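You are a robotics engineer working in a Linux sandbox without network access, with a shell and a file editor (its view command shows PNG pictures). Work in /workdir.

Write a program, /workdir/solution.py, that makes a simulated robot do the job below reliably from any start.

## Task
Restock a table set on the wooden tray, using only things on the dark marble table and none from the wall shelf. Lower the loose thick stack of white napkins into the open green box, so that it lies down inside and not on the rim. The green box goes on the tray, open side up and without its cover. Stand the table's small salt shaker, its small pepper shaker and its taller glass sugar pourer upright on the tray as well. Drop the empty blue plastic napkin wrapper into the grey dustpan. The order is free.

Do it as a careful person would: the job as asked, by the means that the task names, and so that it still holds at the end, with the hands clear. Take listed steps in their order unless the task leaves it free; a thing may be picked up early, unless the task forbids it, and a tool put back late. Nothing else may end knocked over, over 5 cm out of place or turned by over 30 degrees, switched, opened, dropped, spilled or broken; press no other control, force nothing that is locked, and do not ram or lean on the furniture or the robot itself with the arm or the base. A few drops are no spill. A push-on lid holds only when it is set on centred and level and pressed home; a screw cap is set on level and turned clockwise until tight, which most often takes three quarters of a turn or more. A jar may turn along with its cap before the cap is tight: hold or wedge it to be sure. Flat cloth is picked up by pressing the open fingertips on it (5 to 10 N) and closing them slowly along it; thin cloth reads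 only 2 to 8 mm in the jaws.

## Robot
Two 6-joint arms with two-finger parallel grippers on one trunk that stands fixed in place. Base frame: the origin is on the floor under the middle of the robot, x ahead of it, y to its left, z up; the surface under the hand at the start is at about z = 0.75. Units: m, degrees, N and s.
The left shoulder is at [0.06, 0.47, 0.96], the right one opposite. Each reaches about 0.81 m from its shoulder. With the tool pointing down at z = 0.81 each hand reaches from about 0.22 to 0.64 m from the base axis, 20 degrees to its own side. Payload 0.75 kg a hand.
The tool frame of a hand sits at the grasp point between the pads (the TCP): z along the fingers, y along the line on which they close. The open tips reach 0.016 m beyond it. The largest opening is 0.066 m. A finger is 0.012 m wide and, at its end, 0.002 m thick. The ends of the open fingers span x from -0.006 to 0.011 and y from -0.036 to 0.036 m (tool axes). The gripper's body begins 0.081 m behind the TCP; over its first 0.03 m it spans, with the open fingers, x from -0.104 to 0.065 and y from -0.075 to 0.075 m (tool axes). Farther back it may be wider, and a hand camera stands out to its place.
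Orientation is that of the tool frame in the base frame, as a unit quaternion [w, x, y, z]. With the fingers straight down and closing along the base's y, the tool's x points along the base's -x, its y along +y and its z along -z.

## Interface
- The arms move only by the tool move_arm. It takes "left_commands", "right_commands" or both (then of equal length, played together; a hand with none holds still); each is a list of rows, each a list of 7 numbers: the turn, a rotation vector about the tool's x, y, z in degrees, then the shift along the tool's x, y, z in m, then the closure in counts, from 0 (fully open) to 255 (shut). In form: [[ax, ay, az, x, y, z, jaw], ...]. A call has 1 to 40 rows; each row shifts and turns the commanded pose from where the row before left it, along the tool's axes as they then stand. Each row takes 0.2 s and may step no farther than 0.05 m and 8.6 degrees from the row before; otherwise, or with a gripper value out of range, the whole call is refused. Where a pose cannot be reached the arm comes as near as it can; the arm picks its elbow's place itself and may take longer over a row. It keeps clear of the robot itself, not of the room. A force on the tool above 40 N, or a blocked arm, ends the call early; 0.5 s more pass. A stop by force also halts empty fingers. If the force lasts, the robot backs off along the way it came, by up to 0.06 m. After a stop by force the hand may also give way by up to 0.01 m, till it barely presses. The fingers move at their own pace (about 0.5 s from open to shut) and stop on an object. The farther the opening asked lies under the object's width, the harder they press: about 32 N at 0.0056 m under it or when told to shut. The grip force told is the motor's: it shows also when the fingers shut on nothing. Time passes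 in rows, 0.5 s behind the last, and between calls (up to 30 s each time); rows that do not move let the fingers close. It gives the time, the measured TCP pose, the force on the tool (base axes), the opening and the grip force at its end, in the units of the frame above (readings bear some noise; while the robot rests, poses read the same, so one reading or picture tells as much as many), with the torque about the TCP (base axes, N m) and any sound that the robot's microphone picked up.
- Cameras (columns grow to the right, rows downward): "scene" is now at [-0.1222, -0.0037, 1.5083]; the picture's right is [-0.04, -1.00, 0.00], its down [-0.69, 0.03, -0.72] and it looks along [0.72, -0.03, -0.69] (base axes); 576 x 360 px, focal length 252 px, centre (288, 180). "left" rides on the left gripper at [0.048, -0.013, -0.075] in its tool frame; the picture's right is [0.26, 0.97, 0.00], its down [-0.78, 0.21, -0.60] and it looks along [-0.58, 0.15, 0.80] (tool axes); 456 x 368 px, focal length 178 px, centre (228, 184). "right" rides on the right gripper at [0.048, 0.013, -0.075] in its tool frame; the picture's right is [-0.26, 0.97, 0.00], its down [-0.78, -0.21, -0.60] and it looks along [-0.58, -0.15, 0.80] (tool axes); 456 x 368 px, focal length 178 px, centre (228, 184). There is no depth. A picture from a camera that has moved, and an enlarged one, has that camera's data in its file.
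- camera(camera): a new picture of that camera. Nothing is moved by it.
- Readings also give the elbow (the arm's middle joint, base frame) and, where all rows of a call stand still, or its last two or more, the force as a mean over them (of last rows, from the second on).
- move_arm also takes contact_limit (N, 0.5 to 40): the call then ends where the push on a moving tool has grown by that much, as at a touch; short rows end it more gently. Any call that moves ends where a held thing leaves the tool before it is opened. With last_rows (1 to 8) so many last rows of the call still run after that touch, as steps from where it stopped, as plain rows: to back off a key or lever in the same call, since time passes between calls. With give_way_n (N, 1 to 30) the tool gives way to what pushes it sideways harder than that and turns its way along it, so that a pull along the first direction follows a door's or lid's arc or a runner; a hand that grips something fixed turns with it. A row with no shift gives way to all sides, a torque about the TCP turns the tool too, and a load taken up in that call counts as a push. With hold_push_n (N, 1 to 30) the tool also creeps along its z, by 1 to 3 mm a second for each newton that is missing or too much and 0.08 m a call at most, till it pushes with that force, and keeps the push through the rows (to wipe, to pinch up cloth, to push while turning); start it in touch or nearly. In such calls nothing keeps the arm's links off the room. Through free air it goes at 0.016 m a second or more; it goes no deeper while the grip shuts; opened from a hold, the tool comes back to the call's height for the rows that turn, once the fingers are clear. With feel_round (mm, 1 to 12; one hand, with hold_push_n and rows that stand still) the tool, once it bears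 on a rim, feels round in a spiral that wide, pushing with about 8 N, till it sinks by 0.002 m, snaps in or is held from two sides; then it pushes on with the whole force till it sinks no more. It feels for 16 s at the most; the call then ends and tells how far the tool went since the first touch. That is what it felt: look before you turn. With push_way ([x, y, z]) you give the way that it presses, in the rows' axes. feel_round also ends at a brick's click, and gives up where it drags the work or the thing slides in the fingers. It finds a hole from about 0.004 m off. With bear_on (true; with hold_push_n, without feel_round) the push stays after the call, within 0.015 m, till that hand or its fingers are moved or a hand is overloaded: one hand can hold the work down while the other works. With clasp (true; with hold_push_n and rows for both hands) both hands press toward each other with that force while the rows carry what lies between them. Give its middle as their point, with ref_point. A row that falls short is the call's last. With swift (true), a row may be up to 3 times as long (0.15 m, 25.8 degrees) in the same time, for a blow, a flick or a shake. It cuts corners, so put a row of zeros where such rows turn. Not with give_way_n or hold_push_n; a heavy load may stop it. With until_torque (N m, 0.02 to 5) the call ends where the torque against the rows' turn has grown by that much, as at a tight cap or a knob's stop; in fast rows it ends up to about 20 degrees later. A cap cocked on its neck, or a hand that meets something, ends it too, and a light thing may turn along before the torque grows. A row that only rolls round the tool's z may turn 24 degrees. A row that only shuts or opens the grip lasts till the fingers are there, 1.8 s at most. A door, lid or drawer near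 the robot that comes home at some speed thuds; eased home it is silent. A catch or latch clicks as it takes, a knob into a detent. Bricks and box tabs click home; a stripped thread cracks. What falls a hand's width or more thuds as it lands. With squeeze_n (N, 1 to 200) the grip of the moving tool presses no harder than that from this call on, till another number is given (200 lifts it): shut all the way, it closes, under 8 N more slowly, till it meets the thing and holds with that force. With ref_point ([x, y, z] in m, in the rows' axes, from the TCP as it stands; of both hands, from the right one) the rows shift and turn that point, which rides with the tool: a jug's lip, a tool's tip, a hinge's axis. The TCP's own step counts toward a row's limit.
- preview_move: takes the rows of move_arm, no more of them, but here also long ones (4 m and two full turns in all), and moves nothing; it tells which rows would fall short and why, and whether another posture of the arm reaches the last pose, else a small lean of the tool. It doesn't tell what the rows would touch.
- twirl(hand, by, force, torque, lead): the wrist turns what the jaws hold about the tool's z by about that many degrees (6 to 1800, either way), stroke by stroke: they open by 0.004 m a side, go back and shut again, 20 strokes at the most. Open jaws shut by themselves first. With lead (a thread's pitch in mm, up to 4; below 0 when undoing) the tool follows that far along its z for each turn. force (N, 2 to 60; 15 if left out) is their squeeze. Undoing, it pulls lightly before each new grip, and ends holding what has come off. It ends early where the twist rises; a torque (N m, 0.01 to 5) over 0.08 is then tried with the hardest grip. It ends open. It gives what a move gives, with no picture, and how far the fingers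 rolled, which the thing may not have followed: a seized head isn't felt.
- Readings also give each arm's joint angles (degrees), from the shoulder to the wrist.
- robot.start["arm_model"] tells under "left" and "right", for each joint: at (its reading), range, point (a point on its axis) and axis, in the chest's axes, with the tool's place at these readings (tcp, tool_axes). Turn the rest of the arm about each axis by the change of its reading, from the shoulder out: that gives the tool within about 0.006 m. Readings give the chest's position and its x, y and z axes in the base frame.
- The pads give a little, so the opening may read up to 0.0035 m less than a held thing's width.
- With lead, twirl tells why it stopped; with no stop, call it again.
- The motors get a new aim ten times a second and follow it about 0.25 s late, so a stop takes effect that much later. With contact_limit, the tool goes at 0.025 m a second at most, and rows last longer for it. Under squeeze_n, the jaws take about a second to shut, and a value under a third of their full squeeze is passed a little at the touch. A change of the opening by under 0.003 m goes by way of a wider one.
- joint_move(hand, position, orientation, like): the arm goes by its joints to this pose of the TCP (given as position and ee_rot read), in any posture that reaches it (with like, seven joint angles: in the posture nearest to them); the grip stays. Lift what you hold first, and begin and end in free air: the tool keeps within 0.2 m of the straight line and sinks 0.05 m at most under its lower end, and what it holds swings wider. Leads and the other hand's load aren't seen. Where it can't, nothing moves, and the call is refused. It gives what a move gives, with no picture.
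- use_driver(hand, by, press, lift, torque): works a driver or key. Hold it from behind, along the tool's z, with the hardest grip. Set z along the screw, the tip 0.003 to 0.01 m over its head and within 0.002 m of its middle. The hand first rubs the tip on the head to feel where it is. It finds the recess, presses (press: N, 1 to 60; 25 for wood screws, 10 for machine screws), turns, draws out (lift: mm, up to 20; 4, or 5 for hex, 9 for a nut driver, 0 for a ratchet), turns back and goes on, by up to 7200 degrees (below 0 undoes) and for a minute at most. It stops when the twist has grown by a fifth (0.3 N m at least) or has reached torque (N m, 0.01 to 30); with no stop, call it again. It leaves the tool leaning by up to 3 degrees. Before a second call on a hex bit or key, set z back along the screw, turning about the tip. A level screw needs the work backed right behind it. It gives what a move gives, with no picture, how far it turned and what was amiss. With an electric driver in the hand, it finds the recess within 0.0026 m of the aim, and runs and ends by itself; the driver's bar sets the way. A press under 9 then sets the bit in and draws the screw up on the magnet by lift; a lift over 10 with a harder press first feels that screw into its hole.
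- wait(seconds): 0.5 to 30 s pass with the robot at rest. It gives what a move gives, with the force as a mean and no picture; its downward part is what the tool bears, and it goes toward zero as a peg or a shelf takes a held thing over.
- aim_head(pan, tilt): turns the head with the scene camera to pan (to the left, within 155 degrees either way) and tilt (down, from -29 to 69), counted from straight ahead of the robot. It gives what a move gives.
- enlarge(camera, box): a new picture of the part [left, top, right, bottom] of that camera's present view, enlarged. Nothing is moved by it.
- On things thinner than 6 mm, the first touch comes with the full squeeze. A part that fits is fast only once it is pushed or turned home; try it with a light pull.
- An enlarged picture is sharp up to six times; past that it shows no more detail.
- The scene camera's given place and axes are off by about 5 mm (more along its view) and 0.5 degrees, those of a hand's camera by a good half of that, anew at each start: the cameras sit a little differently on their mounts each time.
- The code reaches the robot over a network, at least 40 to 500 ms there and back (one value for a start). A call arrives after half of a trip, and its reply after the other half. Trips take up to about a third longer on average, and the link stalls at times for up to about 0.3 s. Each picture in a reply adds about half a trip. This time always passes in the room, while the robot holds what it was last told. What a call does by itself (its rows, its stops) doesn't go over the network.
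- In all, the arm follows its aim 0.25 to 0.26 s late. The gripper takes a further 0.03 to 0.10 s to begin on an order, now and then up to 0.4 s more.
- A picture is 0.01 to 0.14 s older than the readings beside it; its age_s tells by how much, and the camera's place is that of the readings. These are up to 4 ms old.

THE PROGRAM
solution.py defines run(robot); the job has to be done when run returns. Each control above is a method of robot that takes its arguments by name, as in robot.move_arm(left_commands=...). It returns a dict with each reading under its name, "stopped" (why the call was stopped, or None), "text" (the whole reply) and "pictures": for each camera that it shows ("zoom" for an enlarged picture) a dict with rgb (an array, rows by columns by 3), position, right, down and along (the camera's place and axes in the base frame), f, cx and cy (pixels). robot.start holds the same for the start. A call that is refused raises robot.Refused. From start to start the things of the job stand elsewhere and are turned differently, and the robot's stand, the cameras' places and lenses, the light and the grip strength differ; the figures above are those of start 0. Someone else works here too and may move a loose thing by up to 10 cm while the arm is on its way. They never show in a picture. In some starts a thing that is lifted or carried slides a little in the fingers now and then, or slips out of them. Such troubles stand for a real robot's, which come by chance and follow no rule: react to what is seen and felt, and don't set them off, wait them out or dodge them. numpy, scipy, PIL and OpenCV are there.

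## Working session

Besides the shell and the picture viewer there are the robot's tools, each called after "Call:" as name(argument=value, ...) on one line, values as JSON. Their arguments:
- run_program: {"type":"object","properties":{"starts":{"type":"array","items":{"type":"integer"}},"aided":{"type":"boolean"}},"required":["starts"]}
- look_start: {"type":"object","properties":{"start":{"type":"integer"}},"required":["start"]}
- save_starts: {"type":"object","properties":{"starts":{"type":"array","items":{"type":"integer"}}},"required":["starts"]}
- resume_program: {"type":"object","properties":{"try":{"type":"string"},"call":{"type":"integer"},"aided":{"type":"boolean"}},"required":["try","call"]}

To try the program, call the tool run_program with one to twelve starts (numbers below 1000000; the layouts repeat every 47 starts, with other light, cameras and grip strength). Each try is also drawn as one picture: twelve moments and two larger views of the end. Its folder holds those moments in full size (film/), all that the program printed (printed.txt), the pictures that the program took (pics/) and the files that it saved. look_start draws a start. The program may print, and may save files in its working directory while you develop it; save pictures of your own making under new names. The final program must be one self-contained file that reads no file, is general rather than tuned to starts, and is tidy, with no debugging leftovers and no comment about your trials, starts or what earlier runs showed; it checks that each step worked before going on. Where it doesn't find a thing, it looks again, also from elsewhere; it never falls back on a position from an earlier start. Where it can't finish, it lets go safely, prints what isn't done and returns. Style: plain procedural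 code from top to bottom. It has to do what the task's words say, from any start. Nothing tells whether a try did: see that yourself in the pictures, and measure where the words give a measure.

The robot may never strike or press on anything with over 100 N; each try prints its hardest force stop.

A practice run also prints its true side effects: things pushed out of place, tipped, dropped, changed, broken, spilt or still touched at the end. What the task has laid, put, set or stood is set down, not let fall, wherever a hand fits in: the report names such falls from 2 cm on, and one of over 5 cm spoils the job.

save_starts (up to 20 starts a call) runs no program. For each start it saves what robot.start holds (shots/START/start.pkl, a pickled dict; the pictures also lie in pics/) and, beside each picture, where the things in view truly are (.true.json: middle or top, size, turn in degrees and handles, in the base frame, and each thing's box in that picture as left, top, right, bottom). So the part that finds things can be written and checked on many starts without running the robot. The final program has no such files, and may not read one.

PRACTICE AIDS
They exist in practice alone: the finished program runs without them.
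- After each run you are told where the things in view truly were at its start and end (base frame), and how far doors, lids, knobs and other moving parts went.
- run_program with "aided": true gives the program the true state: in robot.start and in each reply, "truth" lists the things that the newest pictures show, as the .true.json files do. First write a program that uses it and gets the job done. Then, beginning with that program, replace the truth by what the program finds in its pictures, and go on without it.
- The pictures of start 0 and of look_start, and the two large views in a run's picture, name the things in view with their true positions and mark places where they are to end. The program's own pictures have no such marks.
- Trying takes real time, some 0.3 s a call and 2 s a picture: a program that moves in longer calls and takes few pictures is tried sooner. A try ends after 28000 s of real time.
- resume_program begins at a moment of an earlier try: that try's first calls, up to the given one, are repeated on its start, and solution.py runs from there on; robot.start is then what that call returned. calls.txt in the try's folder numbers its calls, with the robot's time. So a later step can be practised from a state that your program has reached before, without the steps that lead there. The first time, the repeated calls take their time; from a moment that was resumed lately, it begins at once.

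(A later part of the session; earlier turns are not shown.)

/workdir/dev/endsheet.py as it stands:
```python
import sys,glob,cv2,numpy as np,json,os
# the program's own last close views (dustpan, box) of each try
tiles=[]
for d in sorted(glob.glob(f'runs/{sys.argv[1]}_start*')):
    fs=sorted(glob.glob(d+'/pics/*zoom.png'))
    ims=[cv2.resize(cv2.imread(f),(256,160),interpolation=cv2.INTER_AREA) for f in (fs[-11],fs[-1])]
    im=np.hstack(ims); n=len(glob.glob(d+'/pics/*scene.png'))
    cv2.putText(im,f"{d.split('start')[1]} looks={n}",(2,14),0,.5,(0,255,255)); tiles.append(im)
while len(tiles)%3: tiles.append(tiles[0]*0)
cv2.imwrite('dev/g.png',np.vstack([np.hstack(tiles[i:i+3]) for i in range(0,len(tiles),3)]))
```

View /workdir/dev/g.png

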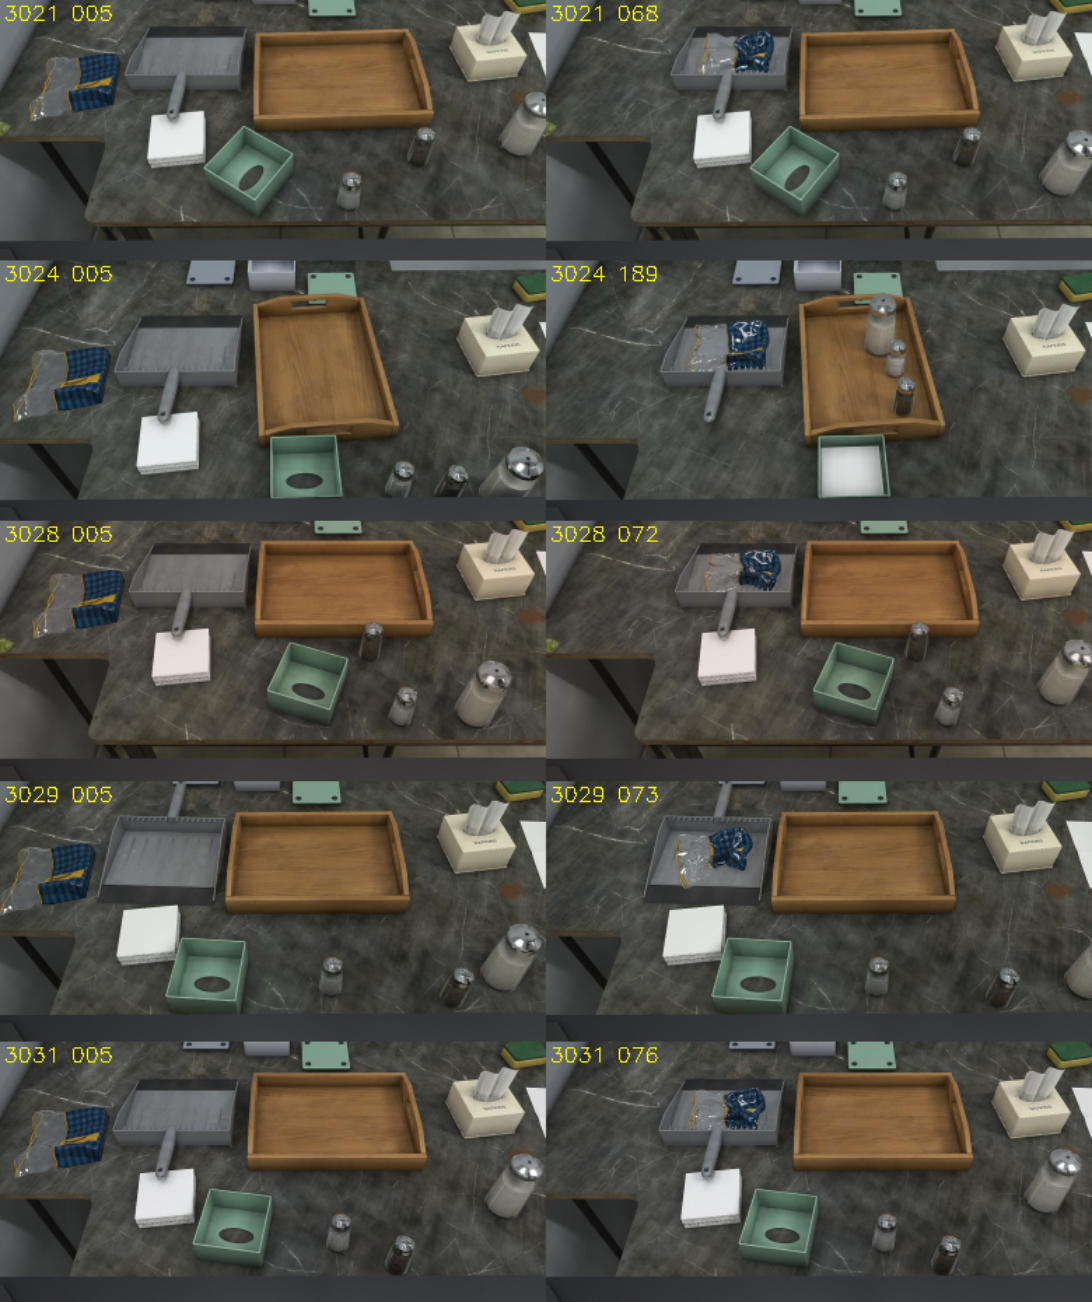

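```bash
cd /workdir && cat > dev/before.py <<'EOF'
import sys,glob,cv2,numpy as np,os
# the last few pictures that came before each extra whole-table look
rows=[]
for d in sys.argv[1:]:
    fs=sorted(glob.glob('runs/'+d+'/pics/*.png'))
    looks=[i for i,f in enumerate(fs) if f.endswith('scene.png') and int(os.path.basename(f)[:3])>10]
    for i in looks:
        ims=[]
        for f in fs[i-7:i]:
            im=cv2.resize(cv2.imread(f),(220,160),interpolation=cv2.INTER_AREA)
            cv2.putText(im,d.split('start')[1]+' '+os.path.basename(f)[:-4],(2,12),0,.42,(0,255,255)); ims.append(im)
        rows.append(np.hstack(ims))
cv2.imwrite('dev/g.png',np.vstack(rows))
EOF
python3 dev/before.py 056_start3021 056_start3024 056_start3028 056_start3029 056_start3031; for s in 3021 3028 3029 3031; do echo $s $(sed -n 42,62p runs/056_start$s/calls.txt | awk '{printf "%s:%s ", $1, substr($4,1,3)}'); done; echo 3024 $(sed -n 150,175p runs/056_start3024/calls.txt | awk '{printf "%s:%s ", $1, substr($4,1,3)}')
```

```text
3021 42:enl 43:enl 44:enl 45:enl 46:mov 47:cam 48:mov 49:cam 50:enl 51:enl 52:cam 53:mov 54:cam 55:enl 56:enl 57:enl 58:enl 59:enl 60:enl 61:mov 62:mov
3028 42:mov 43:mov 44:enl 45:enl 46:enl 47:enl 48:mov 49:mov 50:cam 51:enl 52:enl 53:cam 54:enl 55:mov 56:mov 57:cam 58:enl 59:enl 60:enl 61:enl 62:enl
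3029 42:mov 43:enl 44:enl 45:enl 46:enl 47:mov 48:mov 49:cam 50:mov 51:cam 52:enl 53:enl 54:cam 55:enl 56:mov 57:mov 58:cam 59:enl 60:enl 61:enl 62:enl
3031 42:enl 43:enl 44:enl 45:mov 46:mov 47:cam 48:mov 49:cam 50:mov 51:mov 52:mov 53:mov 54:mov 55:mov 56:enl 57:enl 58:mov 59:mov 60:cam 61:enl 62:enl
3024 150:mov 151:cam 152:enl 153:enl 154:cam 155:enl 156:mov 157:mov 158:enl 159:cam 160:enl 161:enl 162:enl 163:enl 164:enl 165:enl 166:mov 167:mov 168:cam 169:enl 170:mov 171:cam 172:enl 173:mov 174:mov 175:mov
```

View /workdir/dev/g.png

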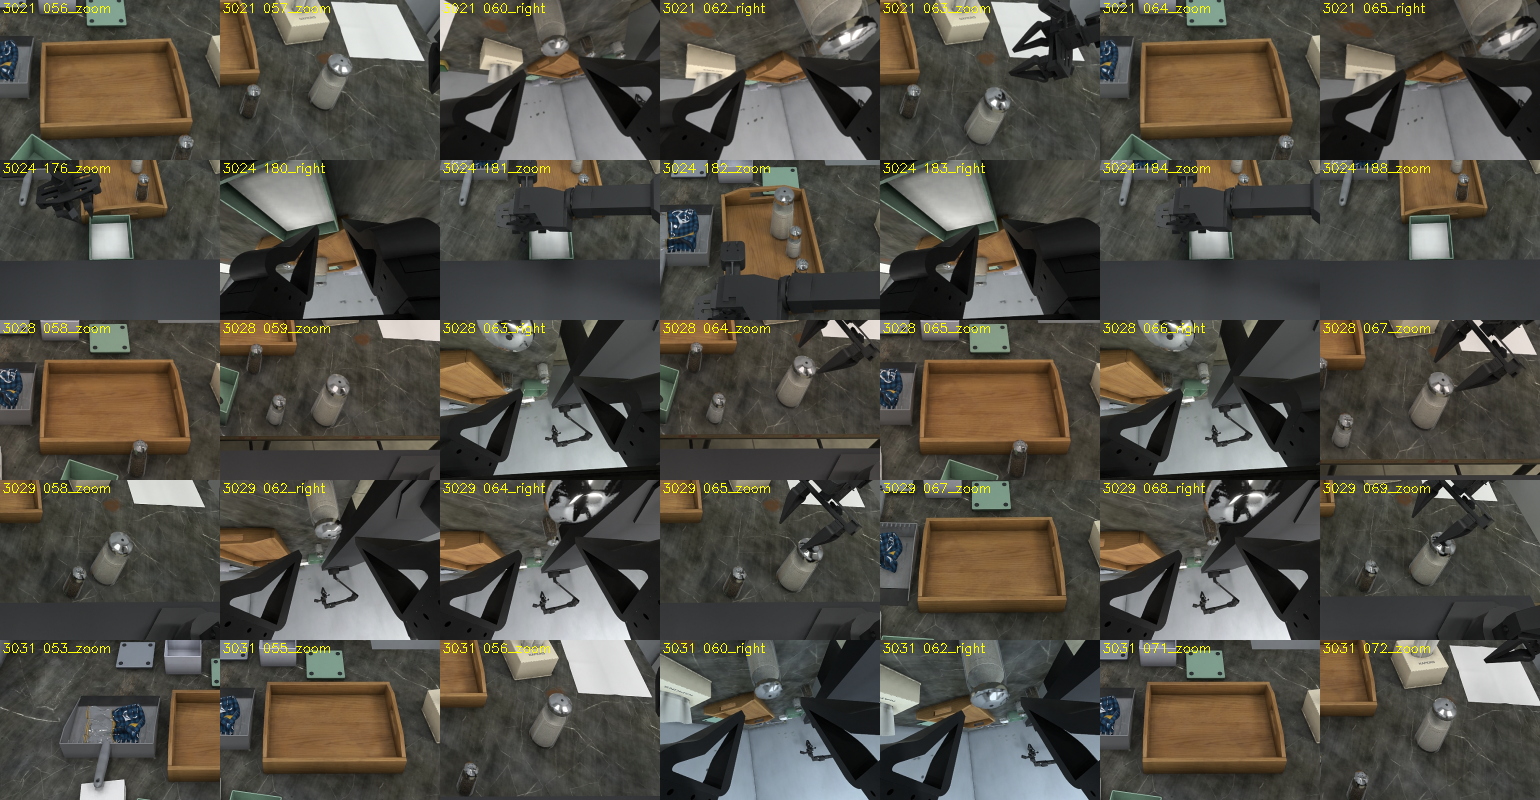

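Call:
run_program(starts=[3032,3033,3034,3035,3036,3037,3038,3039,3040,3041,3042,3043])

```text
start 3032: the program ran to its end; ended at 297 s after 199 calls; force stops 0; side effects: none; picture: runs/057_start3032/film.png
truly, at the start (base frame, m): napkin stack middle [0.37, 0.23, 0.767]; spare napkin box top [0.306, 0.104, 0.753], turned -94.0 degrees; spare napkin box middle [0.306, 0.104, 0.78], turned -94.0 degrees; tray top [0.536, -0.096, 0.759], turned -94.0 degrees; salt shaker middle [0.32, -0.009, 0.794], turned 12.0 degrees; pepper shaker middle [0.335, -0.261, 0.794], turned 12.0 degrees; sugar pourer middle [0.339, -0.375, 0.817], turned 117.0 degrees; napkin wrapper middle [0.533, 0.471, 0.763]; dustpan top [0.6, 0.24, 0.755], turned 0.0 degrees; wooden tray middle [0.536, -0.096, 0.781], turned -94.0 degrees; dustpan middle [0.562, 0.24, 0.782], turned 0.0 degrees
truly, at the end (base frame, m): napkin stack middle [0.504, -0.007, 0.778]; spare napkin box top [0.505, -0.004, 0.762], turned 176.0 degrees; spare napkin box middle [0.505, -0.004, 0.789], turned 176.0 degrees; tray top [0.536, -0.096, 0.759], turned -94.0 degrees; salt shaker middle [0.574, -0.21, 0.803], turned -7.0 degrees; pepper shaker middle [0.469, -0.188, 0.803], turned 40.0 degrees; sugar pourer middle [0.578, -0.12, 0.826], turned 76.0 degrees; napkin wrapper middle [0.598, 0.231, 0.77]; dustpan top [0.6, 0.24, 0.755], turned 0.0 degrees; standing paper napkin middle [0.599, -0.44, 0.84], its own corners [[0.598, -0.408, 0.79], [0.603, -0.472, 0.79], [0.605, -0.482, 0.888], [0.592, -0.398, 0.888]], 8% lying open
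All done.

start 3033: the program ran to its end; ended at 293 s after 189 calls; force stops 0; side effects: none; picture: runs/057_start3033/film.png
truly, at the start (base frame, m): napkin stack middle [0.32, 0.23, 0.767]; spare napkin box top [0.252, 0.054, 0.753], turned 104.0 degrees; spare napkin box middle [0.252, 0.054, 0.78], turned 104.0 degrees; tray top [0.532, -0.109, 0.759], turned 85.0 degrees; salt shaker middle [0.245, -0.088, 0.794], turned -54.0 degrees; pepper shaker middle [0.214, -0.201, 0.794], turned 138.0 degrees; sugar pourer middle [0.415, -0.423, 0.817], turned -123.0 degrees; napkin wrapper middle [0.483, 0.471, 0.763]; dustpan top [0.508, 0.254, 0.755], turned -177.0 degrees; standing paper napkin middle [0.549, -0.44, 0.84], its own corners [[0.548, -0.408, 0.79], [0.553, -0.472, 0.79], [0.555, -0.482, 0.888], [0.542, -0.398, 0.888]], 8% lying open; full napkin box middle [0.55, -0.44, 0.785], turned -82.0 degrees; boxed napkin stack middle [0.55, -0.44, 0.772]; dustpan middle [0.546, 0.256, 0.782], turned -177.0 degrees; full napkin box base middle [0.55, -0.44, 0.757], turned -82.0 degrees; open paper napkin middle [0.54, -0.68, 0.751], its own corners [[0.443, -0.568, 0.75], [0.428, -0.777, 0.75], [0.637, -0.792, 0.75], [0.652, -0.583, 0.75]], 100% lying open
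truly, at the end (base frame, m): napkin stack middle [0.502, -0.012, 0.778]; spare napkin box top [0.499, -0.009, 0.762], turned -8.0 degrees; spare napkin box middle [0.499, -0.009, 0.789], turned -8.0 degrees; tray top [0.532, -0.109, 0.759], turned 85.0 degrees; salt shaker middle [0.565, -0.223, 0.803], turned -137.0 degrees; pepper shaker middle [0.462, -0.217, 0.803], turned 111.0 degrees; sugar pourer middle [0.578, -0.129, 0.826], turned -42.0 degrees; napkin wrapper middle [0.517, 0.255, 0.768]; dustpan top [0.508, 0.254, 0.755], turned -177.0 degrees; standing paper napkin middle [0.549, -0.44, 0.84], its own corners [[0.548, -0.408, 0.79], [0.553, -0.472, 0.79], [0.555, -0.482, 0.888], [0.542, -0.398, 0.888]], 8% lying open; full napkin box middle [0.55, -0.44, 0.785], turned -82.0 degrees
All done.

start 3034: the program ran to its end; ended at 268 s after 183 calls; force stops 0; side effects: none; picture: runs/057_start3034/film.png
truly, at the start (base frame, m): napkin stack middle [0.37, 0.23, 0.767]; spare napkin box top [0.274, 0.097, 0.753], turned 71.0 degrees; spare napkin box middle [0.274, 0.097, 0.78], turned 71.0 degrees; tray top [0.544, -0.086, 0.759], turned -95.0 degrees; salt shaker middle [0.298, -0.11, 0.794], turned -104.0 degrees; pepper shaker middle [0.336, -0.241, 0.794], turned 46.0 degrees; sugar pourer middle [0.438, -0.341, 0.817], turned 140.0 degrees; napkin wrapper middle [0.533, 0.471, 0.763]; dustpan top [0.6, 0.24, 0.755], turned 0.0 degrees; wooden tray middle [0.544, -0.086, 0.781], turned -95.0 degrees; dustpan middle [0.562, 0.24, 0.782], turned 0.0 degrees
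truly, at the end (base frame, m): napkin stack middle [0.514, -0.011, 0.778]; spare napkin box top [0.512, -0.007, 0.762], turned -6.0 degrees; spare napkin box middle [0.512, -0.007, 0.789], turned -6.0 degrees; tray top [0.544, -0.086, 0.759], turned -95.0 degrees; salt shaker middle [0.581, -0.199, 0.803], turned -58.0 degrees; pepper shaker middle [0.475, -0.174, 0.803], turned 72.0 degrees; sugar pourer middle [0.587, -0.109, 0.826], turned -130.0 degrees; napkin wrapper middle [0.604, 0.234, 0.768]; dustpan top [0.6, 0.24, 0.755], turned 0.0 degrees; standing paper napkin middle [0.599, -0.44, 0.84], its own corners [[0.598, -0.408, 0.79], [0.603, -0.472, 0.79], [0.605, -0.482, 0.888], [0.592, -0.398, 0.888]], 8% lying open
All done.

start 3035: the program ran to its end; ended at 281 s after 189 calls; force stops 0; side effects: none; picture: runs/057_start3035/film.png
truly, at the start (base frame, m): napkin stack middle [0.42, 0.23, 0.767]; spare napkin box top [0.339, 0.097, 0.753], turned -1.0 degrees; spare napkin box middle [0.339, 0.097, 0.78], turned -1.0 degrees; tray top [0.643, -0.093, 0.759], turned 94.0 degrees; salt shaker middle [0.298, -0.094, 0.794], turned -61.0 degrees; pepper shaker middle [0.314, -0.265, 0.794], turned -61.0 degrees; sugar pourer middle [0.428, -0.298, 0.817], turned 85.0 degrees; napkin wrapper middle [0.583, 0.471, 0.763]; dustpan top [0.65, 0.24, 0.755], turned 0.0 degrees; wooden tray middle [0.643, -0.093, 0.781], turned 94.0 degrees; dustpan middle [0.612, 0.24, 0.782], turned 0.0 degrees
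truly, at the end (base frame, m): napkin stack middle [0.597, -0.016, 0.778]; spare napkin box top [0.597, -0.014, 0.762], turned -86.0 degrees; spare napkin box middle [0.597, -0.014, 0.789], turned -86.0 degrees; tray top [0.643, -0.093, 0.759], turned 94.0 degrees; salt shaker middle [0.628, -0.131, 0.803], turned -148.0 degrees; pepper shaker middle [0.591, -0.207, 0.803], turned -101.0 degrees; sugar pourer middle [0.693, -0.2, 0.826], turned 7.0 degrees; napkin wrapper middle [0.665, 0.232, 0.768]; dustpan top [0.65, 0.24, 0.755], turned 0.0 degrees
All done.

start 3036: the program ran to its end; ended at 260 s after 179 calls; force stops 0; side effects: none; picture: runs/057_start3036/film.png
truly, at the start (base frame, m): napkin stack middle [0.37, 0.23, 0.767]; spare napkin box top [0.263, 0.039, 0.753], turned -93.0 degrees; spare napkin box middle [0.263, 0.039, 0.78], turned -93.0 degrees; tray top [0.56, -0.09, 0.759], turned -90.0 degrees; salt shaker middle [0.373, -0.083, 0.794], turned 137.0 degrees; pepper shaker middle [0.321, -0.236, 0.794], turned 159.0 degrees; sugar pourer middle [0.406, -0.437, 0.817], turned 139.0 degrees; napkin wrapper middle [0.533, 0.471, 0.763]; dustpan top [0.623, 0.258, 0.755], turned -2.0 degrees; wooden tray middle [0.56, -0.09, 0.781], turned -90.0 degrees; dustpan middle [0.585, 0.259, 0.782], turned -2.0 degrees
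truly, at the end (base frame, m): napkin stack middle [0.537, -0.011, 0.778]; spare napkin box top [0.536, -0.011, 0.762], turned 180.0 degrees; spare napkin box middle [0.536, -0.011, 0.789], turned 180.0 degrees; tray top [0.56, -0.09, 0.759], turned -90.0 degrees; salt shaker middle [0.564, -0.127, 0.803], turned 151.0 degrees; pepper shaker middle [0.498, -0.205, 0.803], turned -149.0 degrees; sugar pourer middle [0.624, -0.204, 0.826], turned 68.0 degrees; napkin wrapper middle [0.635, 0.251, 0.767]; dustpan top [0.623, 0.258, 0.755], turned -2.0 degrees; standing paper napkin middle [0.599, -0.44, 0.84], its own corners [[0.598, -0.408, 0.79], [0.603, -0.472, 0.79], [0.605, -0.482, 0.888], [0.592, -0.398, 0.888]], 8% lying open
All done.

start 3037: the program ran to its end; ended at 315 s after 178 calls; force stops 0; side effects: none; picture: runs/057_start3037/film.png
truly, at the start (base frame, m): napkin stack middle [0.32, 0.23, 0.767]; spare napkin box top [0.251, 0.032, 0.753], turned -167.0 degrees; spare napkin box middle [0.251, 0.032, 0.78], turned -167.0 degrees; tray top [0.51, -0.09, 0.759], turned -90.0 degrees; salt shaker middle [0.306, -0.214, 0.794], turned -161.0 degrees; pepper shaker middle [0.229, -0.265, 0.794], turned -91.0 degrees; sugar pourer middle [0.274, -0.404, 0.817], turned -162.0 degrees; napkin wrapper middle [0.483, 0.471, 0.763]; dustpan top [0.55, 0.24, 0.755], turned 0.0 degrees; standing paper napkin middle [0.549, -0.44, 0.84], its own corners [[0.548, -0.408, 0.79], [0.553, -0.472, 0.79], [0.555, -0.482, 0.888], [0.542, -0.398, 0.888]], 8% lying open; full napkin box middle [0.55, -0.44, 0.785], turned -82.0 degrees; boxed napkin stack middle [0.55, -0.44, 0.772]; full napkin box base middle [0.55, -0.44, 0.757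], turned -82.0 degrees; dustpan middle [0.512, 0.24, 0.782], turned 0.0 degrees; open paper napkin middle [0.54, -0.68, 0.751], its own corners [[0.443, -0.568, 0.75], [0.428, -0.777, 0.75], [0.637, -0.792, 0.75], [0.652, -0.583, 0.75]], 100% lying open; wooden tray middle [0.51, -0.09, 0.781], turned -90.0 degrees
truly, at the end (base frame, m): napkin stack middle [0.467, 0.0, 0.778]; spare napkin box top [0.468, 0.003, 0.762], turned 89.0 degrees; spare napkin box middle [0.468, 0.003, 0.789], turned 89.0 degrees; tray top [0.51, -0.09, 0.759], turned -90.0 degrees; salt shaker middle [0.533, -0.201, 0.803], turned -117.0 degrees; pepper shaker middle [0.45, -0.205, 0.803], turned -123.0 degrees; sugar pourer middle [0.556, -0.107, 0.826], turned 127.0 degrees; napkin wrapper middle [0.552, 0.234, 0.767]; dustpan top [0.55, 0.24, 0.755], turned 0.0 degrees; standing paper napkin middle [0.549, -0.44, 0.84], its own corners [[0.548, -0.408, 0.79], [0.553, -0.472, 0.79], [0.555, -0.482, 0.888], [0.542, -0.398, 0.888]], 8% lying open; full napkin box middle [0.55, -0.44, 0.785], turned -82.0 degrees
All done.

start 3038: the program ran to its end; ended at 318 s after 190 calls; force stops 0; side effects: none; picture: runs/057_start3038/film.png
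truly, at the start (base frame, m): napkin stack middle [0.42, 0.23, 0.767]; spare napkin box top [0.399, -0.012, 0.753], turned 100.0 degrees; spare napkin box middle [0.399, -0.012, 0.78], turned 100.0 degrees; tray top [0.644, -0.106, 0.759], turned 87.0 degrees; salt shaker middle [0.294, -0.165, 0.794], turned -40.0 degrees; pepper shaker middle [0.409, -0.122, 0.794], turned 25.0 degrees; sugar pourer middle [0.454, -0.358, 0.817], turned -21.0 degrees; napkin wrapper middle [0.583, 0.471, 0.763]; dustpan top [0.649, 0.257, 0.755], turned 4.0 degrees; wooden tray middle [0.644, -0.106, 0.781], turned 87.0 degrees; standing paper napkin middle [0.649, -0.44, 0.84], its own corners [[0.648, -0.408, 0.79], [0.653, -0.472, 0.79], [0.655, -0.482, 0.888], [0.642, -0.398, 0.888]], 8% lying open; full napkin box middle [0.65, -0.44, 0.785], turned -82.0 degrees
truly, at the end (base frame, m): napkin stack middle [0.6, -0.026, 0.778]; spare napkin box top [0.601, -0.024, 0.762], turned 86.0 degrees; spare napkin box middle [0.601, -0.024, 0.789], turned 86.0 degrees; tray top [0.644, -0.106, 0.759], turned 87.0 degrees; salt shaker middle [0.623, -0.141, 0.803], turned -153.0 degrees; pepper shaker middle [0.573, -0.216, 0.803], turned -11.0 degrees; sugar pourer middle [0.678, -0.219, 0.826], turned -86.0 degrees; napkin wrapper middle [0.655, 0.254, 0.769]; dustpan top [0.649, 0.257, 0.755], turned 4.0 degrees
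All done.

start 3039: the program ran to its end; ended at 309 s after 180 calls; force stops 0; side effects: none; picture: runs/057_start3039/film.png
truly, at the start (base frame, m): napkin stack middle [0.42, 0.23, 0.767]; spare napkin box top [0.387, -0.035, 0.753], turned 27.0 degrees; spare napkin box middle [0.387, -0.035, 0.78], turned 27.0 degrees; tray top [0.61, -0.09, 0.759], turned -90.0 degrees; salt shaker middle [0.286, -0.156, 0.794], turned 93.0 degrees; pepper shaker middle [0.357, -0.21, 0.794], turned 66.0 degrees; sugar pourer middle [0.471, -0.37, 0.817], turned 149.0 degrees; napkin wrapper middle [0.583, 0.471, 0.763]; dustpan top [0.65, 0.24, 0.755], turned 0.0 degrees; dustpan middle [0.612, 0.24, 0.782], turned 0.0 degrees; wooden tray middle [0.61, -0.09, 0.781], turned -90.0 degrees
truly, at the end (base frame, m): napkin stack middle [0.567, -0.016, 0.778]; spare napkin box top [0.567, -0.013, 0.762], turned -2.0 degrees; spare napkin box middle [0.567, -0.013, 0.789], turned -2.0 degrees; tray top [0.61, -0.09, 0.759], turned -90.0 degrees; salt shaker middle [0.593, -0.127, 0.803], turned 132.0 degrees; pepper shaker middle [0.548, -0.203, 0.803], turned 39.0 degrees; sugar pourer middle [0.677, -0.206, 0.826], turned 114.0 degrees; napkin wrapper middle [0.665, 0.228, 0.767]; dustpan top [0.65, 0.24, 0.755], turned 0.0 degrees
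All done.

start 3040: the program ran to its end; ended at 283 s after 179 calls; force stops 0; side effects: none; picture: runs/057_start3040/film.png
truly, at the start (base frame, m): napkin stack middle [0.42, 0.23, 0.767]; spare napkin box top [0.383, 0.024, 0.753], turned 22.0 degrees; spare napkin box middle [0.383, 0.024, 0.78], turned 22.0 degrees; tray top [0.61, -0.09, 0.759], turned -90.0 degrees; salt shaker middle [0.305, -0.093, 0.794], turned 125.0 degrees; pepper shaker middle [0.274, -0.28, 0.794], turned 119.0 degrees; sugar pourer middle [0.418, -0.363, 0.817], turned 80.0 degrees; napkin wrapper middle [0.583, 0.471, 0.763]; dustpan top [0.658, 0.252, 0.755], turned -180.0 degrees; wooden tray middle [0.61, -0.09, 0.781], turned -90.0 degrees
truly, at the end (base frame, m): napkin stack middle [0.583, -0.012, 0.778]; spare napkin box top [0.584, -0.013, 0.762], turned 0.0 degrees; spare napkin box middle [0.584, -0.013, 0.789], turned 0.0 degrees; tray top [0.61, -0.09, 0.759], turned -90.0 degrees; salt shaker middle [0.613, -0.128, 0.803], turned 40.0 degrees; pepper shaker middle [0.548, -0.204, 0.803], turned -164.0 degrees; sugar pourer middle [0.675, -0.207, 0.826], turned 41.0 degrees; napkin wrapper middle [0.662, 0.246, 0.767]; dustpan top [0.658, 0.252, 0.755], turned -180.0 degrees
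All done.

start 3041: the program ran to its end; ended at 273 s after 196 calls; force stops 0; side effects: none; picture: runs/057_start3041/film.png
truly, at the start (base frame, m): napkin stack middle [0.37, 0.28, 0.767]; spare napkin box top [0.264, 0.087, 0.753], turned -12.0 degrees; spare napkin box middle [0.264, 0.087, 0.78], turned -12.0 degrees; tray top [0.576, -0.053, 0.759], turned -100.0 degrees; salt shaker middle [0.282, -0.039, 0.794], turned -40.0 degrees; pepper shaker middle [0.281, -0.141, 0.794], turned -51.0 degrees; sugar pourer middle [0.269, -0.284, 0.817], turned 119.0 degrees; napkin wrapper middle [0.533, 0.521, 0.763]; dustpan top [0.6, 0.29, 0.755], turned 0.0 degrees; dustpan middle [0.562, 0.29, 0.782], turned 0.0 degrees; wooden tray middle [0.576, -0.053, 0.781], turned -100.0 degrees
truly, at the end (base frame, m): napkin stack middle [0.56, 0.006, 0.778]; spare napkin box top [0.562, 0.008, 0.762], turned 96.0 degrees; spare napkin box middle [0.562, 0.008, 0.789], turned 96.0 degrees; salt shaker middle [0.623, -0.176, 0.803], turned -90.0 degrees; pepper shaker middle [0.494, -0.152, 0.803], turned -11.0 degrees; sugar pourer middle [0.591, -0.093, 0.826], turned -159.0 degrees; napkin wrapper middle [0.614, 0.291, 0.766]; dustpan top [0.6, 0.29, 0.755], turned 0.0 degrees
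All done.

start 3042: the program ran to its end; ended at 305 s after 207 calls; force stops 0; side effects: none; picture: runs/057_start3042/film.png
truly, at the start (base frame, m): napkin stack middle [0.42, 0.23, 0.767]; spare napkin box top [0.387, -0.013, 0.753], turned 88.0 degrees; spare napkin box middle [0.387, -0.013, 0.78], turned 88.0 degrees; tray top [0.61, -0.09, 0.759], turned -90.0 degrees; salt shaker middle [0.322, -0.131, 0.794], turned -1.0 degrees; pepper shaker middle [0.39, -0.175, 0.794], turned 141.0 degrees; sugar pourer middle [0.488, -0.439, 0.817], turned 141.0 degrees; napkin wrapper middle [0.583, 0.471, 0.763]; dustpan top [0.65, 0.24, 0.755], turned 0.0 degrees; wooden tray middle [0.61, -0.09, 0.781], turned -90.0 degrees
truly, at the end (base frame, m): napkin stack middle [0.584, -0.019, 0.778]; spare napkin box top [0.582, -0.015, 0.762], turned 88.0 degrees; spare napkin box middle [0.582, -0.015, 0.789], turned 88.0 degrees; tray top [0.61, -0.09, 0.759], turned -90.0 degrees; salt shaker middle [0.612, -0.129, 0.803], turned 6.0 degrees; pepper shaker middle [0.547, -0.204, 0.803], turned 158.0 degrees; sugar pourer middle [0.676, -0.201, 0.826], turned 71.0 degrees; napkin wrapper middle [0.655, 0.232, 0.769]; dustpan top [0.65, 0.24, 0.755], turned 0.0 degrees
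All done.

start 3043: the program ran to its end; ended at 330 s after 181 calls; force stops 0; side effects: none; picture: runs/057_start3043/film.png
truly, at the start (base frame, m): napkin stack middle [0.42, 0.23, 0.767]; spare napkin box top [0.309, 0.086, 0.753], turned 115.0 degrees; spare napkin box middle [0.309, 0.086, 0.78], turned 115.0 degrees; tray top [0.604, -0.091, 0.759], turned -91.0 degrees; salt shaker middle [0.345, -0.08, 0.794], turned 167.0 degrees; pepper shaker middle [0.284, -0.195, 0.794], turned 161.0 degrees; sugar pourer middle [0.354, -0.281, 0.817], turned 172.0 degrees; napkin wrapper middle [0.583, 0.471, 0.763]; dustpan top [0.65, 0.24, 0.755], turned 0.0 degrees; wooden tray middle [0.604, -0.091, 0.781], turned -91.0 degrees; dustpan middle [0.612, 0.24, 0.782], turned 0.0 degrees
truly, at the end (base frame, m): napkin stack middle [0.585, -0.013, 0.778]; spare napkin box top [0.584, -0.012, 0.762], turned 74.0 degrees; spare napkin box middle [0.584, -0.012, 0.789], turned 74.0 degrees; tray top [0.604, -0.091, 0.759], turned -91.0 degrees; salt shaker middle [0.607, -0.127, 0.803], turned 175.0 degrees; pepper shaker middle [0.54, -0.204, 0.803], turned -147.0 degrees; sugar pourer middle [0.67, -0.206, 0.826], turned 101.0 degrees; napkin wrapper middle [0.656, 0.232, 0.768]; dustpan top [0.65, 0.24, 0.755], turned 0.0 degrees
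All done.
```

```bash
cd /workdir && python3 dev/endsheet.py 057 && cp dev/g.png dev/g2.png && L=$(for d in runs/057_start*; do n=$(ls $d/pics/*scene.png | wc -l); [ $n -gt 2 ] && basename $d; done); echo $L; python3 dev/before.py $L; for d in $L; do echo $d $(awk '{printf "%s", substr($4,1,1)}' runs/$d/calls.txt); done; echo 3031 $(awk '{printf "%s", substr($4,1,1)}' runs/056_start3031/calls.txt); sed -n 49,57p runs/056_start3031/calls.txt
```

```text
057_start3032 057_start3042
057_start3032 ammceeeeeemcmcmcmmcmcmceemcemcemmmcemmmmmeeeemmcmceecemmceeeeeemmcmcmmmmmcemmmmcecceemcmmcmmmmmmmcemmmmcecceemcmcmmmmcemmmmceceeemmcemcemmmmmmcecemcemmmmmmmmmceeecemmmcemmcemmmmmcemmmmmeeeeeeeeeeeeee
057_start3042 ammceeeeeemcmcmcmmcmcmceemcemcemmmcemmmmmeeeemcmmcmmmmmmmmmcemmmmmmmmmcecceemcmmcmmmmmmmecemceeeeeemcmcmmmmmmmcemmmmcecceemcmmcmmmmcemmmmceceeemmcemcemmmmmmcecemcemmmmmmceeecemmcemcemmmcemmmmmmeeeeeeeeeeeeee
3031 ammceeeeeemcmcmcmmcmcmceemcemcemmmemmmmmeeeemmcmcmmmmmmeemmceeeeeemmcmcmmmmmcemmmmmmcecceemmcmcmmmmmcemmmmmmmmcecceemcmcmmmmmcemmmmceceeemmmcemcemmmmmmcecemcemmmmmmceeecemmmcemmmmcemmmmmcemmmmmmeeeeeeeeeeeeee
49 92.2 s camera
50 94.1 s move_arm
51 95.8 s move_arm
52 98.1 s move_arm
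53 100.9 s move_arm
54 103.2 s move_arm
55 105.3 s move_arm
56 105.5 s enlarge
57 105.9 s enlarge
```

View /workdir/dev/g2.png

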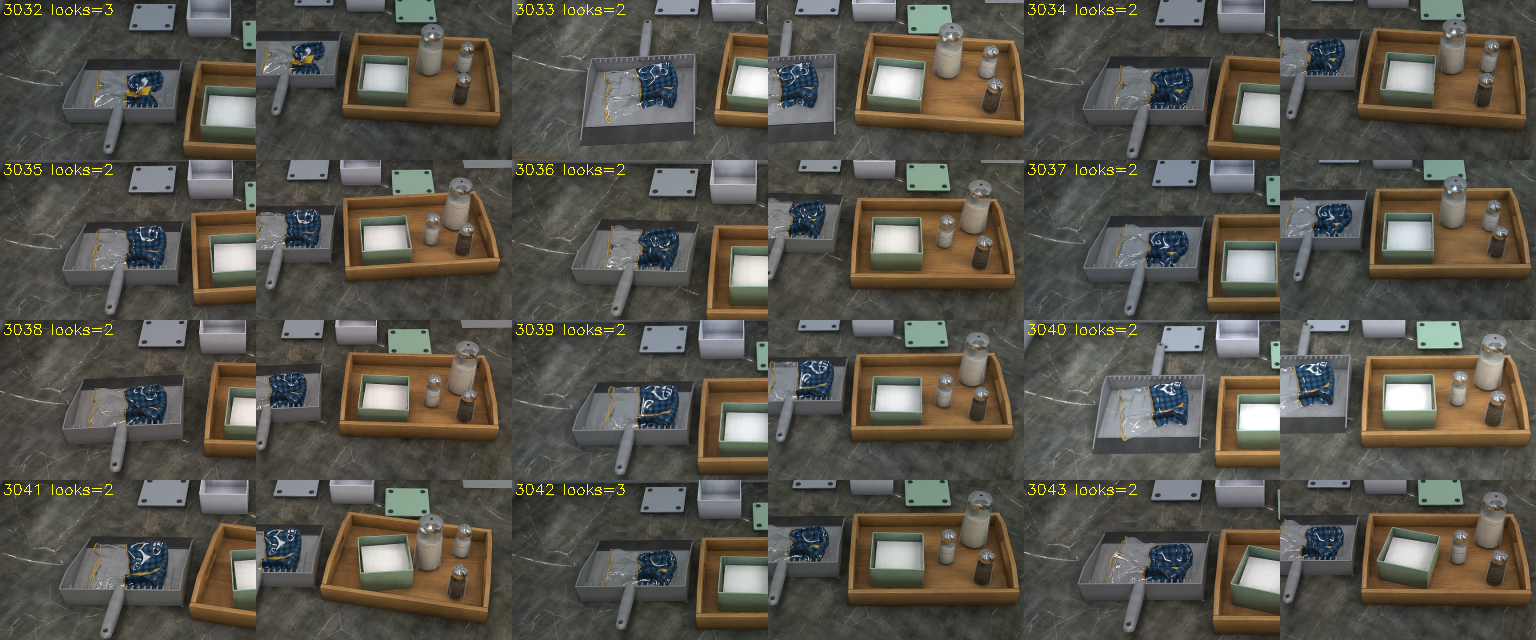

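View /workdir/dev/g.png

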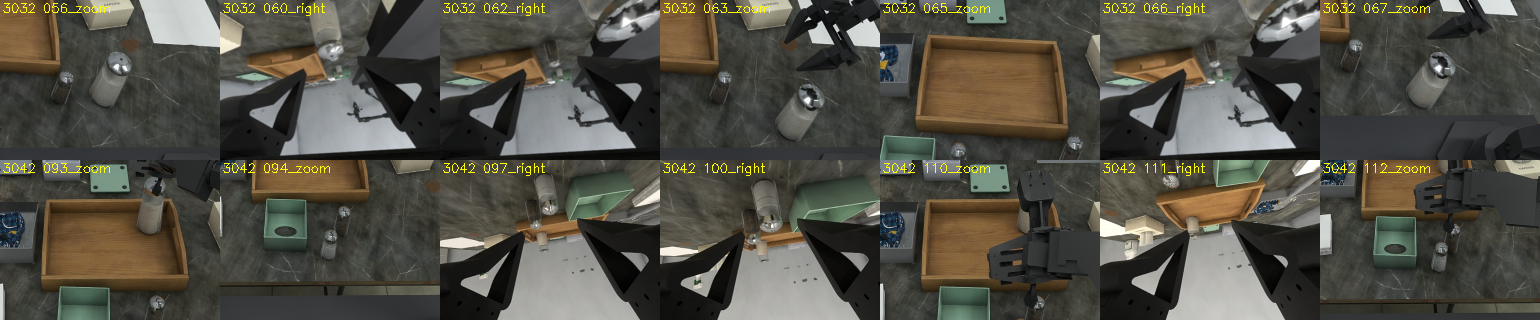

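```bash
cd /workdir && sed -n 82,91p runs/057_start3042/calls.txt && cat > solution.py <<'EOF'
def run(robot):
    s = robot.start
    print(s["stopped"], "|", s["right_position"], s["right_opening"], s["right_grasp_force"])
    print([l for l in s["text"].splitlines() if "sound" in l or "heard" in l])
EOF
```

```text
82 135.0 s move_arm
83 136.6 s move_arm
84 137.5 s move_arm
85 139.5 s move_arm
86 142.2 s move_arm
87 144.5 s move_arm
88 146.5 s move_arm
89 146.6 s enlarge
90 147.1 s camera
91 148.4 s enlarge
```

Call:
resume_program(try="056_start3031", call=53)

```text
start 3031: the program ran to its end; ended at 101 s after 0 calls; force stops 0; side effects: none; picture: runs/058_start3031/film.png
truly, at the start (base frame, m): napkin stack middle [0.37, 0.23, 0.767]; spare napkin box top [0.295, 0.092, 0.753], turned -98.0 degrees; spare napkin box middle [0.295, 0.092, 0.78], turned -98.0 degrees; tray top [0.576, -0.102, 0.759], turned 90.0 degrees; salt shaker middle [0.279, -0.094, 0.794], turned 16.0 degrees; pepper shaker middle [0.236, -0.196, 0.794], turned -61.0 degrees; sugar pourer middle [0.361, -0.421, 0.817], turned -172.0 degrees; napkin wrapper middle [0.533, 0.471, 0.763]; dustpan top [0.6, 0.24, 0.755], turned 0.0 degrees; dustpan middle [0.562, 0.24, 0.782], turned 0.0 degrees; wooden tray middle [0.576, -0.102, 0.781], turned 90.0 degrees
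truly, at the end (base frame, m): napkin stack middle [0.37, 0.23, 0.767]; spare napkin box top [0.295, 0.092, 0.753], turned -98.0 degrees; spare napkin box middle [0.295, 0.092, 0.78], turned -98.0 degrees; tray top [0.576, -0.102, 0.759], turned 90.0 degrees; salt shaker middle [0.279, -0.094, 0.794], turned 16.0 degrees; pepper shaker middle [0.236, -0.196, 0.794], turned -61.0 degrees; sugar pourer middle [0.372, -0.412, 0.817], turned -173.0 degrees; napkin wrapper middle [0.605, 0.234, 0.768]; dustpan top [0.6, 0.24, 0.755], turned 0.0 degrees; standing paper napkin middle [0.599, -0.44, 0.84], its own corners [[0.598, -0.408, 0.79], [0.603, -0.472, 0.79], [0.605, -0.482, 0.888], [0.592, -0.398, 0.888]], 8% lying open; full napkin box middle [0.6, -0.44, 0.785], turned -82.0 degrees; full napkin box base middle [0.6, -0.44, 0.757], turned -82.0 degrees; open paper napkin middle [0.59, -0.68, 0.751], its own corners [[0.493, -0.568, 0.75], [0.478, -0.777, 0.75], [0.687, -0.792, 0.75], [0.702, -0.583, 0.75]], 100% lying open; wooden tray middle [0.576, -0.102, 0.781], turned 90.0 degrees
stopped in row 8 (right hand): the held thing left the tool; the commanded pose is now the measured one | [0.3871, -0.4023, 0.9644] 0.0 26.0
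[]
```

Call:
resume_program(try="057_start3042", call=86)

```text
start 3042: the program ran to its end; ended at 142 s after 0 calls; force stops 0; side effects: none; picture: runs/059_start3042/film.png
truly, at the start (base frame, m): napkin stack middle [0.42, 0.23, 0.767]; spare napkin box top [0.387, -0.013, 0.753], turned 88.0 degrees; spare napkin box middle [0.387, -0.013, 0.78], turned 88.0 degrees; tray top [0.61, -0.09, 0.759], turned -90.0 degrees; salt shaker middle [0.322, -0.131, 0.794], turned -1.0 degrees; pepper shaker middle [0.39, -0.175, 0.794], turned 141.0 degrees; sugar pourer middle [0.488, -0.439, 0.817], turned 141.0 degrees; napkin wrapper middle [0.583, 0.471, 0.763]; dustpan top [0.65, 0.24, 0.755], turned 0.0 degrees; wooden tray middle [0.61, -0.09, 0.781], turned -90.0 degrees
truly, at the end (base frame, m): napkin stack middle [0.42, 0.23, 0.767]; spare napkin box top [0.387, -0.013, 0.753], turned 88.0 degrees; spare napkin box middle [0.387, -0.013, 0.78], turned 88.0 degrees; tray top [0.61, -0.09, 0.759], turned -90.0 degrees; salt shaker middle [0.336, -0.135, 0.794], turned -5.0 degrees; pepper shaker middle [0.39, -0.175, 0.794], turned 141.0 degrees; sugar pourer middle [0.676, -0.201, 0.826], turned 71.0 degrees; napkin wrapper middle [0.655, 0.232, 0.769]; dustpan top [0.65, 0.24, 0.755], turned 0.0 degrees; wooden tray middle [0.61, -0.09, 0.781], turned -90.0 degrees; standing paper napkin middle [0.649, -0.44, 0.84], its own corners [[0.648, -0.408, 0.79], [0.653, -0.472, 0.79], [0.655, -0.482, 0.888], [0.642, -0.398, 0.888]], 8% lying open; full napkin box middle [0.65, -0.44, 0.785], turned -82.0 degrees
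stopped in row 9 (right hand): the held thing left the tool; the commanded pose is now the measured one | [0.368, -0.1041, 0.9048] 0.0002 24.1
[]
```

```bash
cd /workdir && cp dev/solution_v3.py solution.py && cmp solution.py runs/057_start3043/solution.py && cmp solution.py runs/056_start3020/solution.py && python3 -c "import solution; print('identical to the tested file;', callable(solution.run))" && grep -n "^import\|^from\|print(" solution.py && cat runs/05[67]_start*/printed.txt | sort | uniq -c
```

```text
identical to the tested file; True
5:from contextlib import suppress
6:from itertools import combinations, product
8:import cv2
9:import numpy as np
10:from scipy.ndimage import map_coordinates
11:from scipy.optimize import least_squares, minimize
12:from scipy.spatial.transform import Rotation
873:def footprint(name, p, yaw):
997:            room = clearance(footprint("box", p, yaw), skip)
1128:    points = np.r_[footprint("stack", stack["p"], stack["yaw"]), p + hand_points(arms[hand]["opening"]) @ R.T]
1292:    ring = footprint(name, np.zeros(3), 0)
1554:    edge = (footprint("box", things["box"]["p"], things["box"]["yaw"]) - tray["p"]) @ rot_z(tray["yaw"])
1627:            print("A move was refused:", refusal)
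1649:    print("Not done: " + "; ".join(STEPS[name][1] for name in missing) if missing else "All done.")
     24 All done.
```

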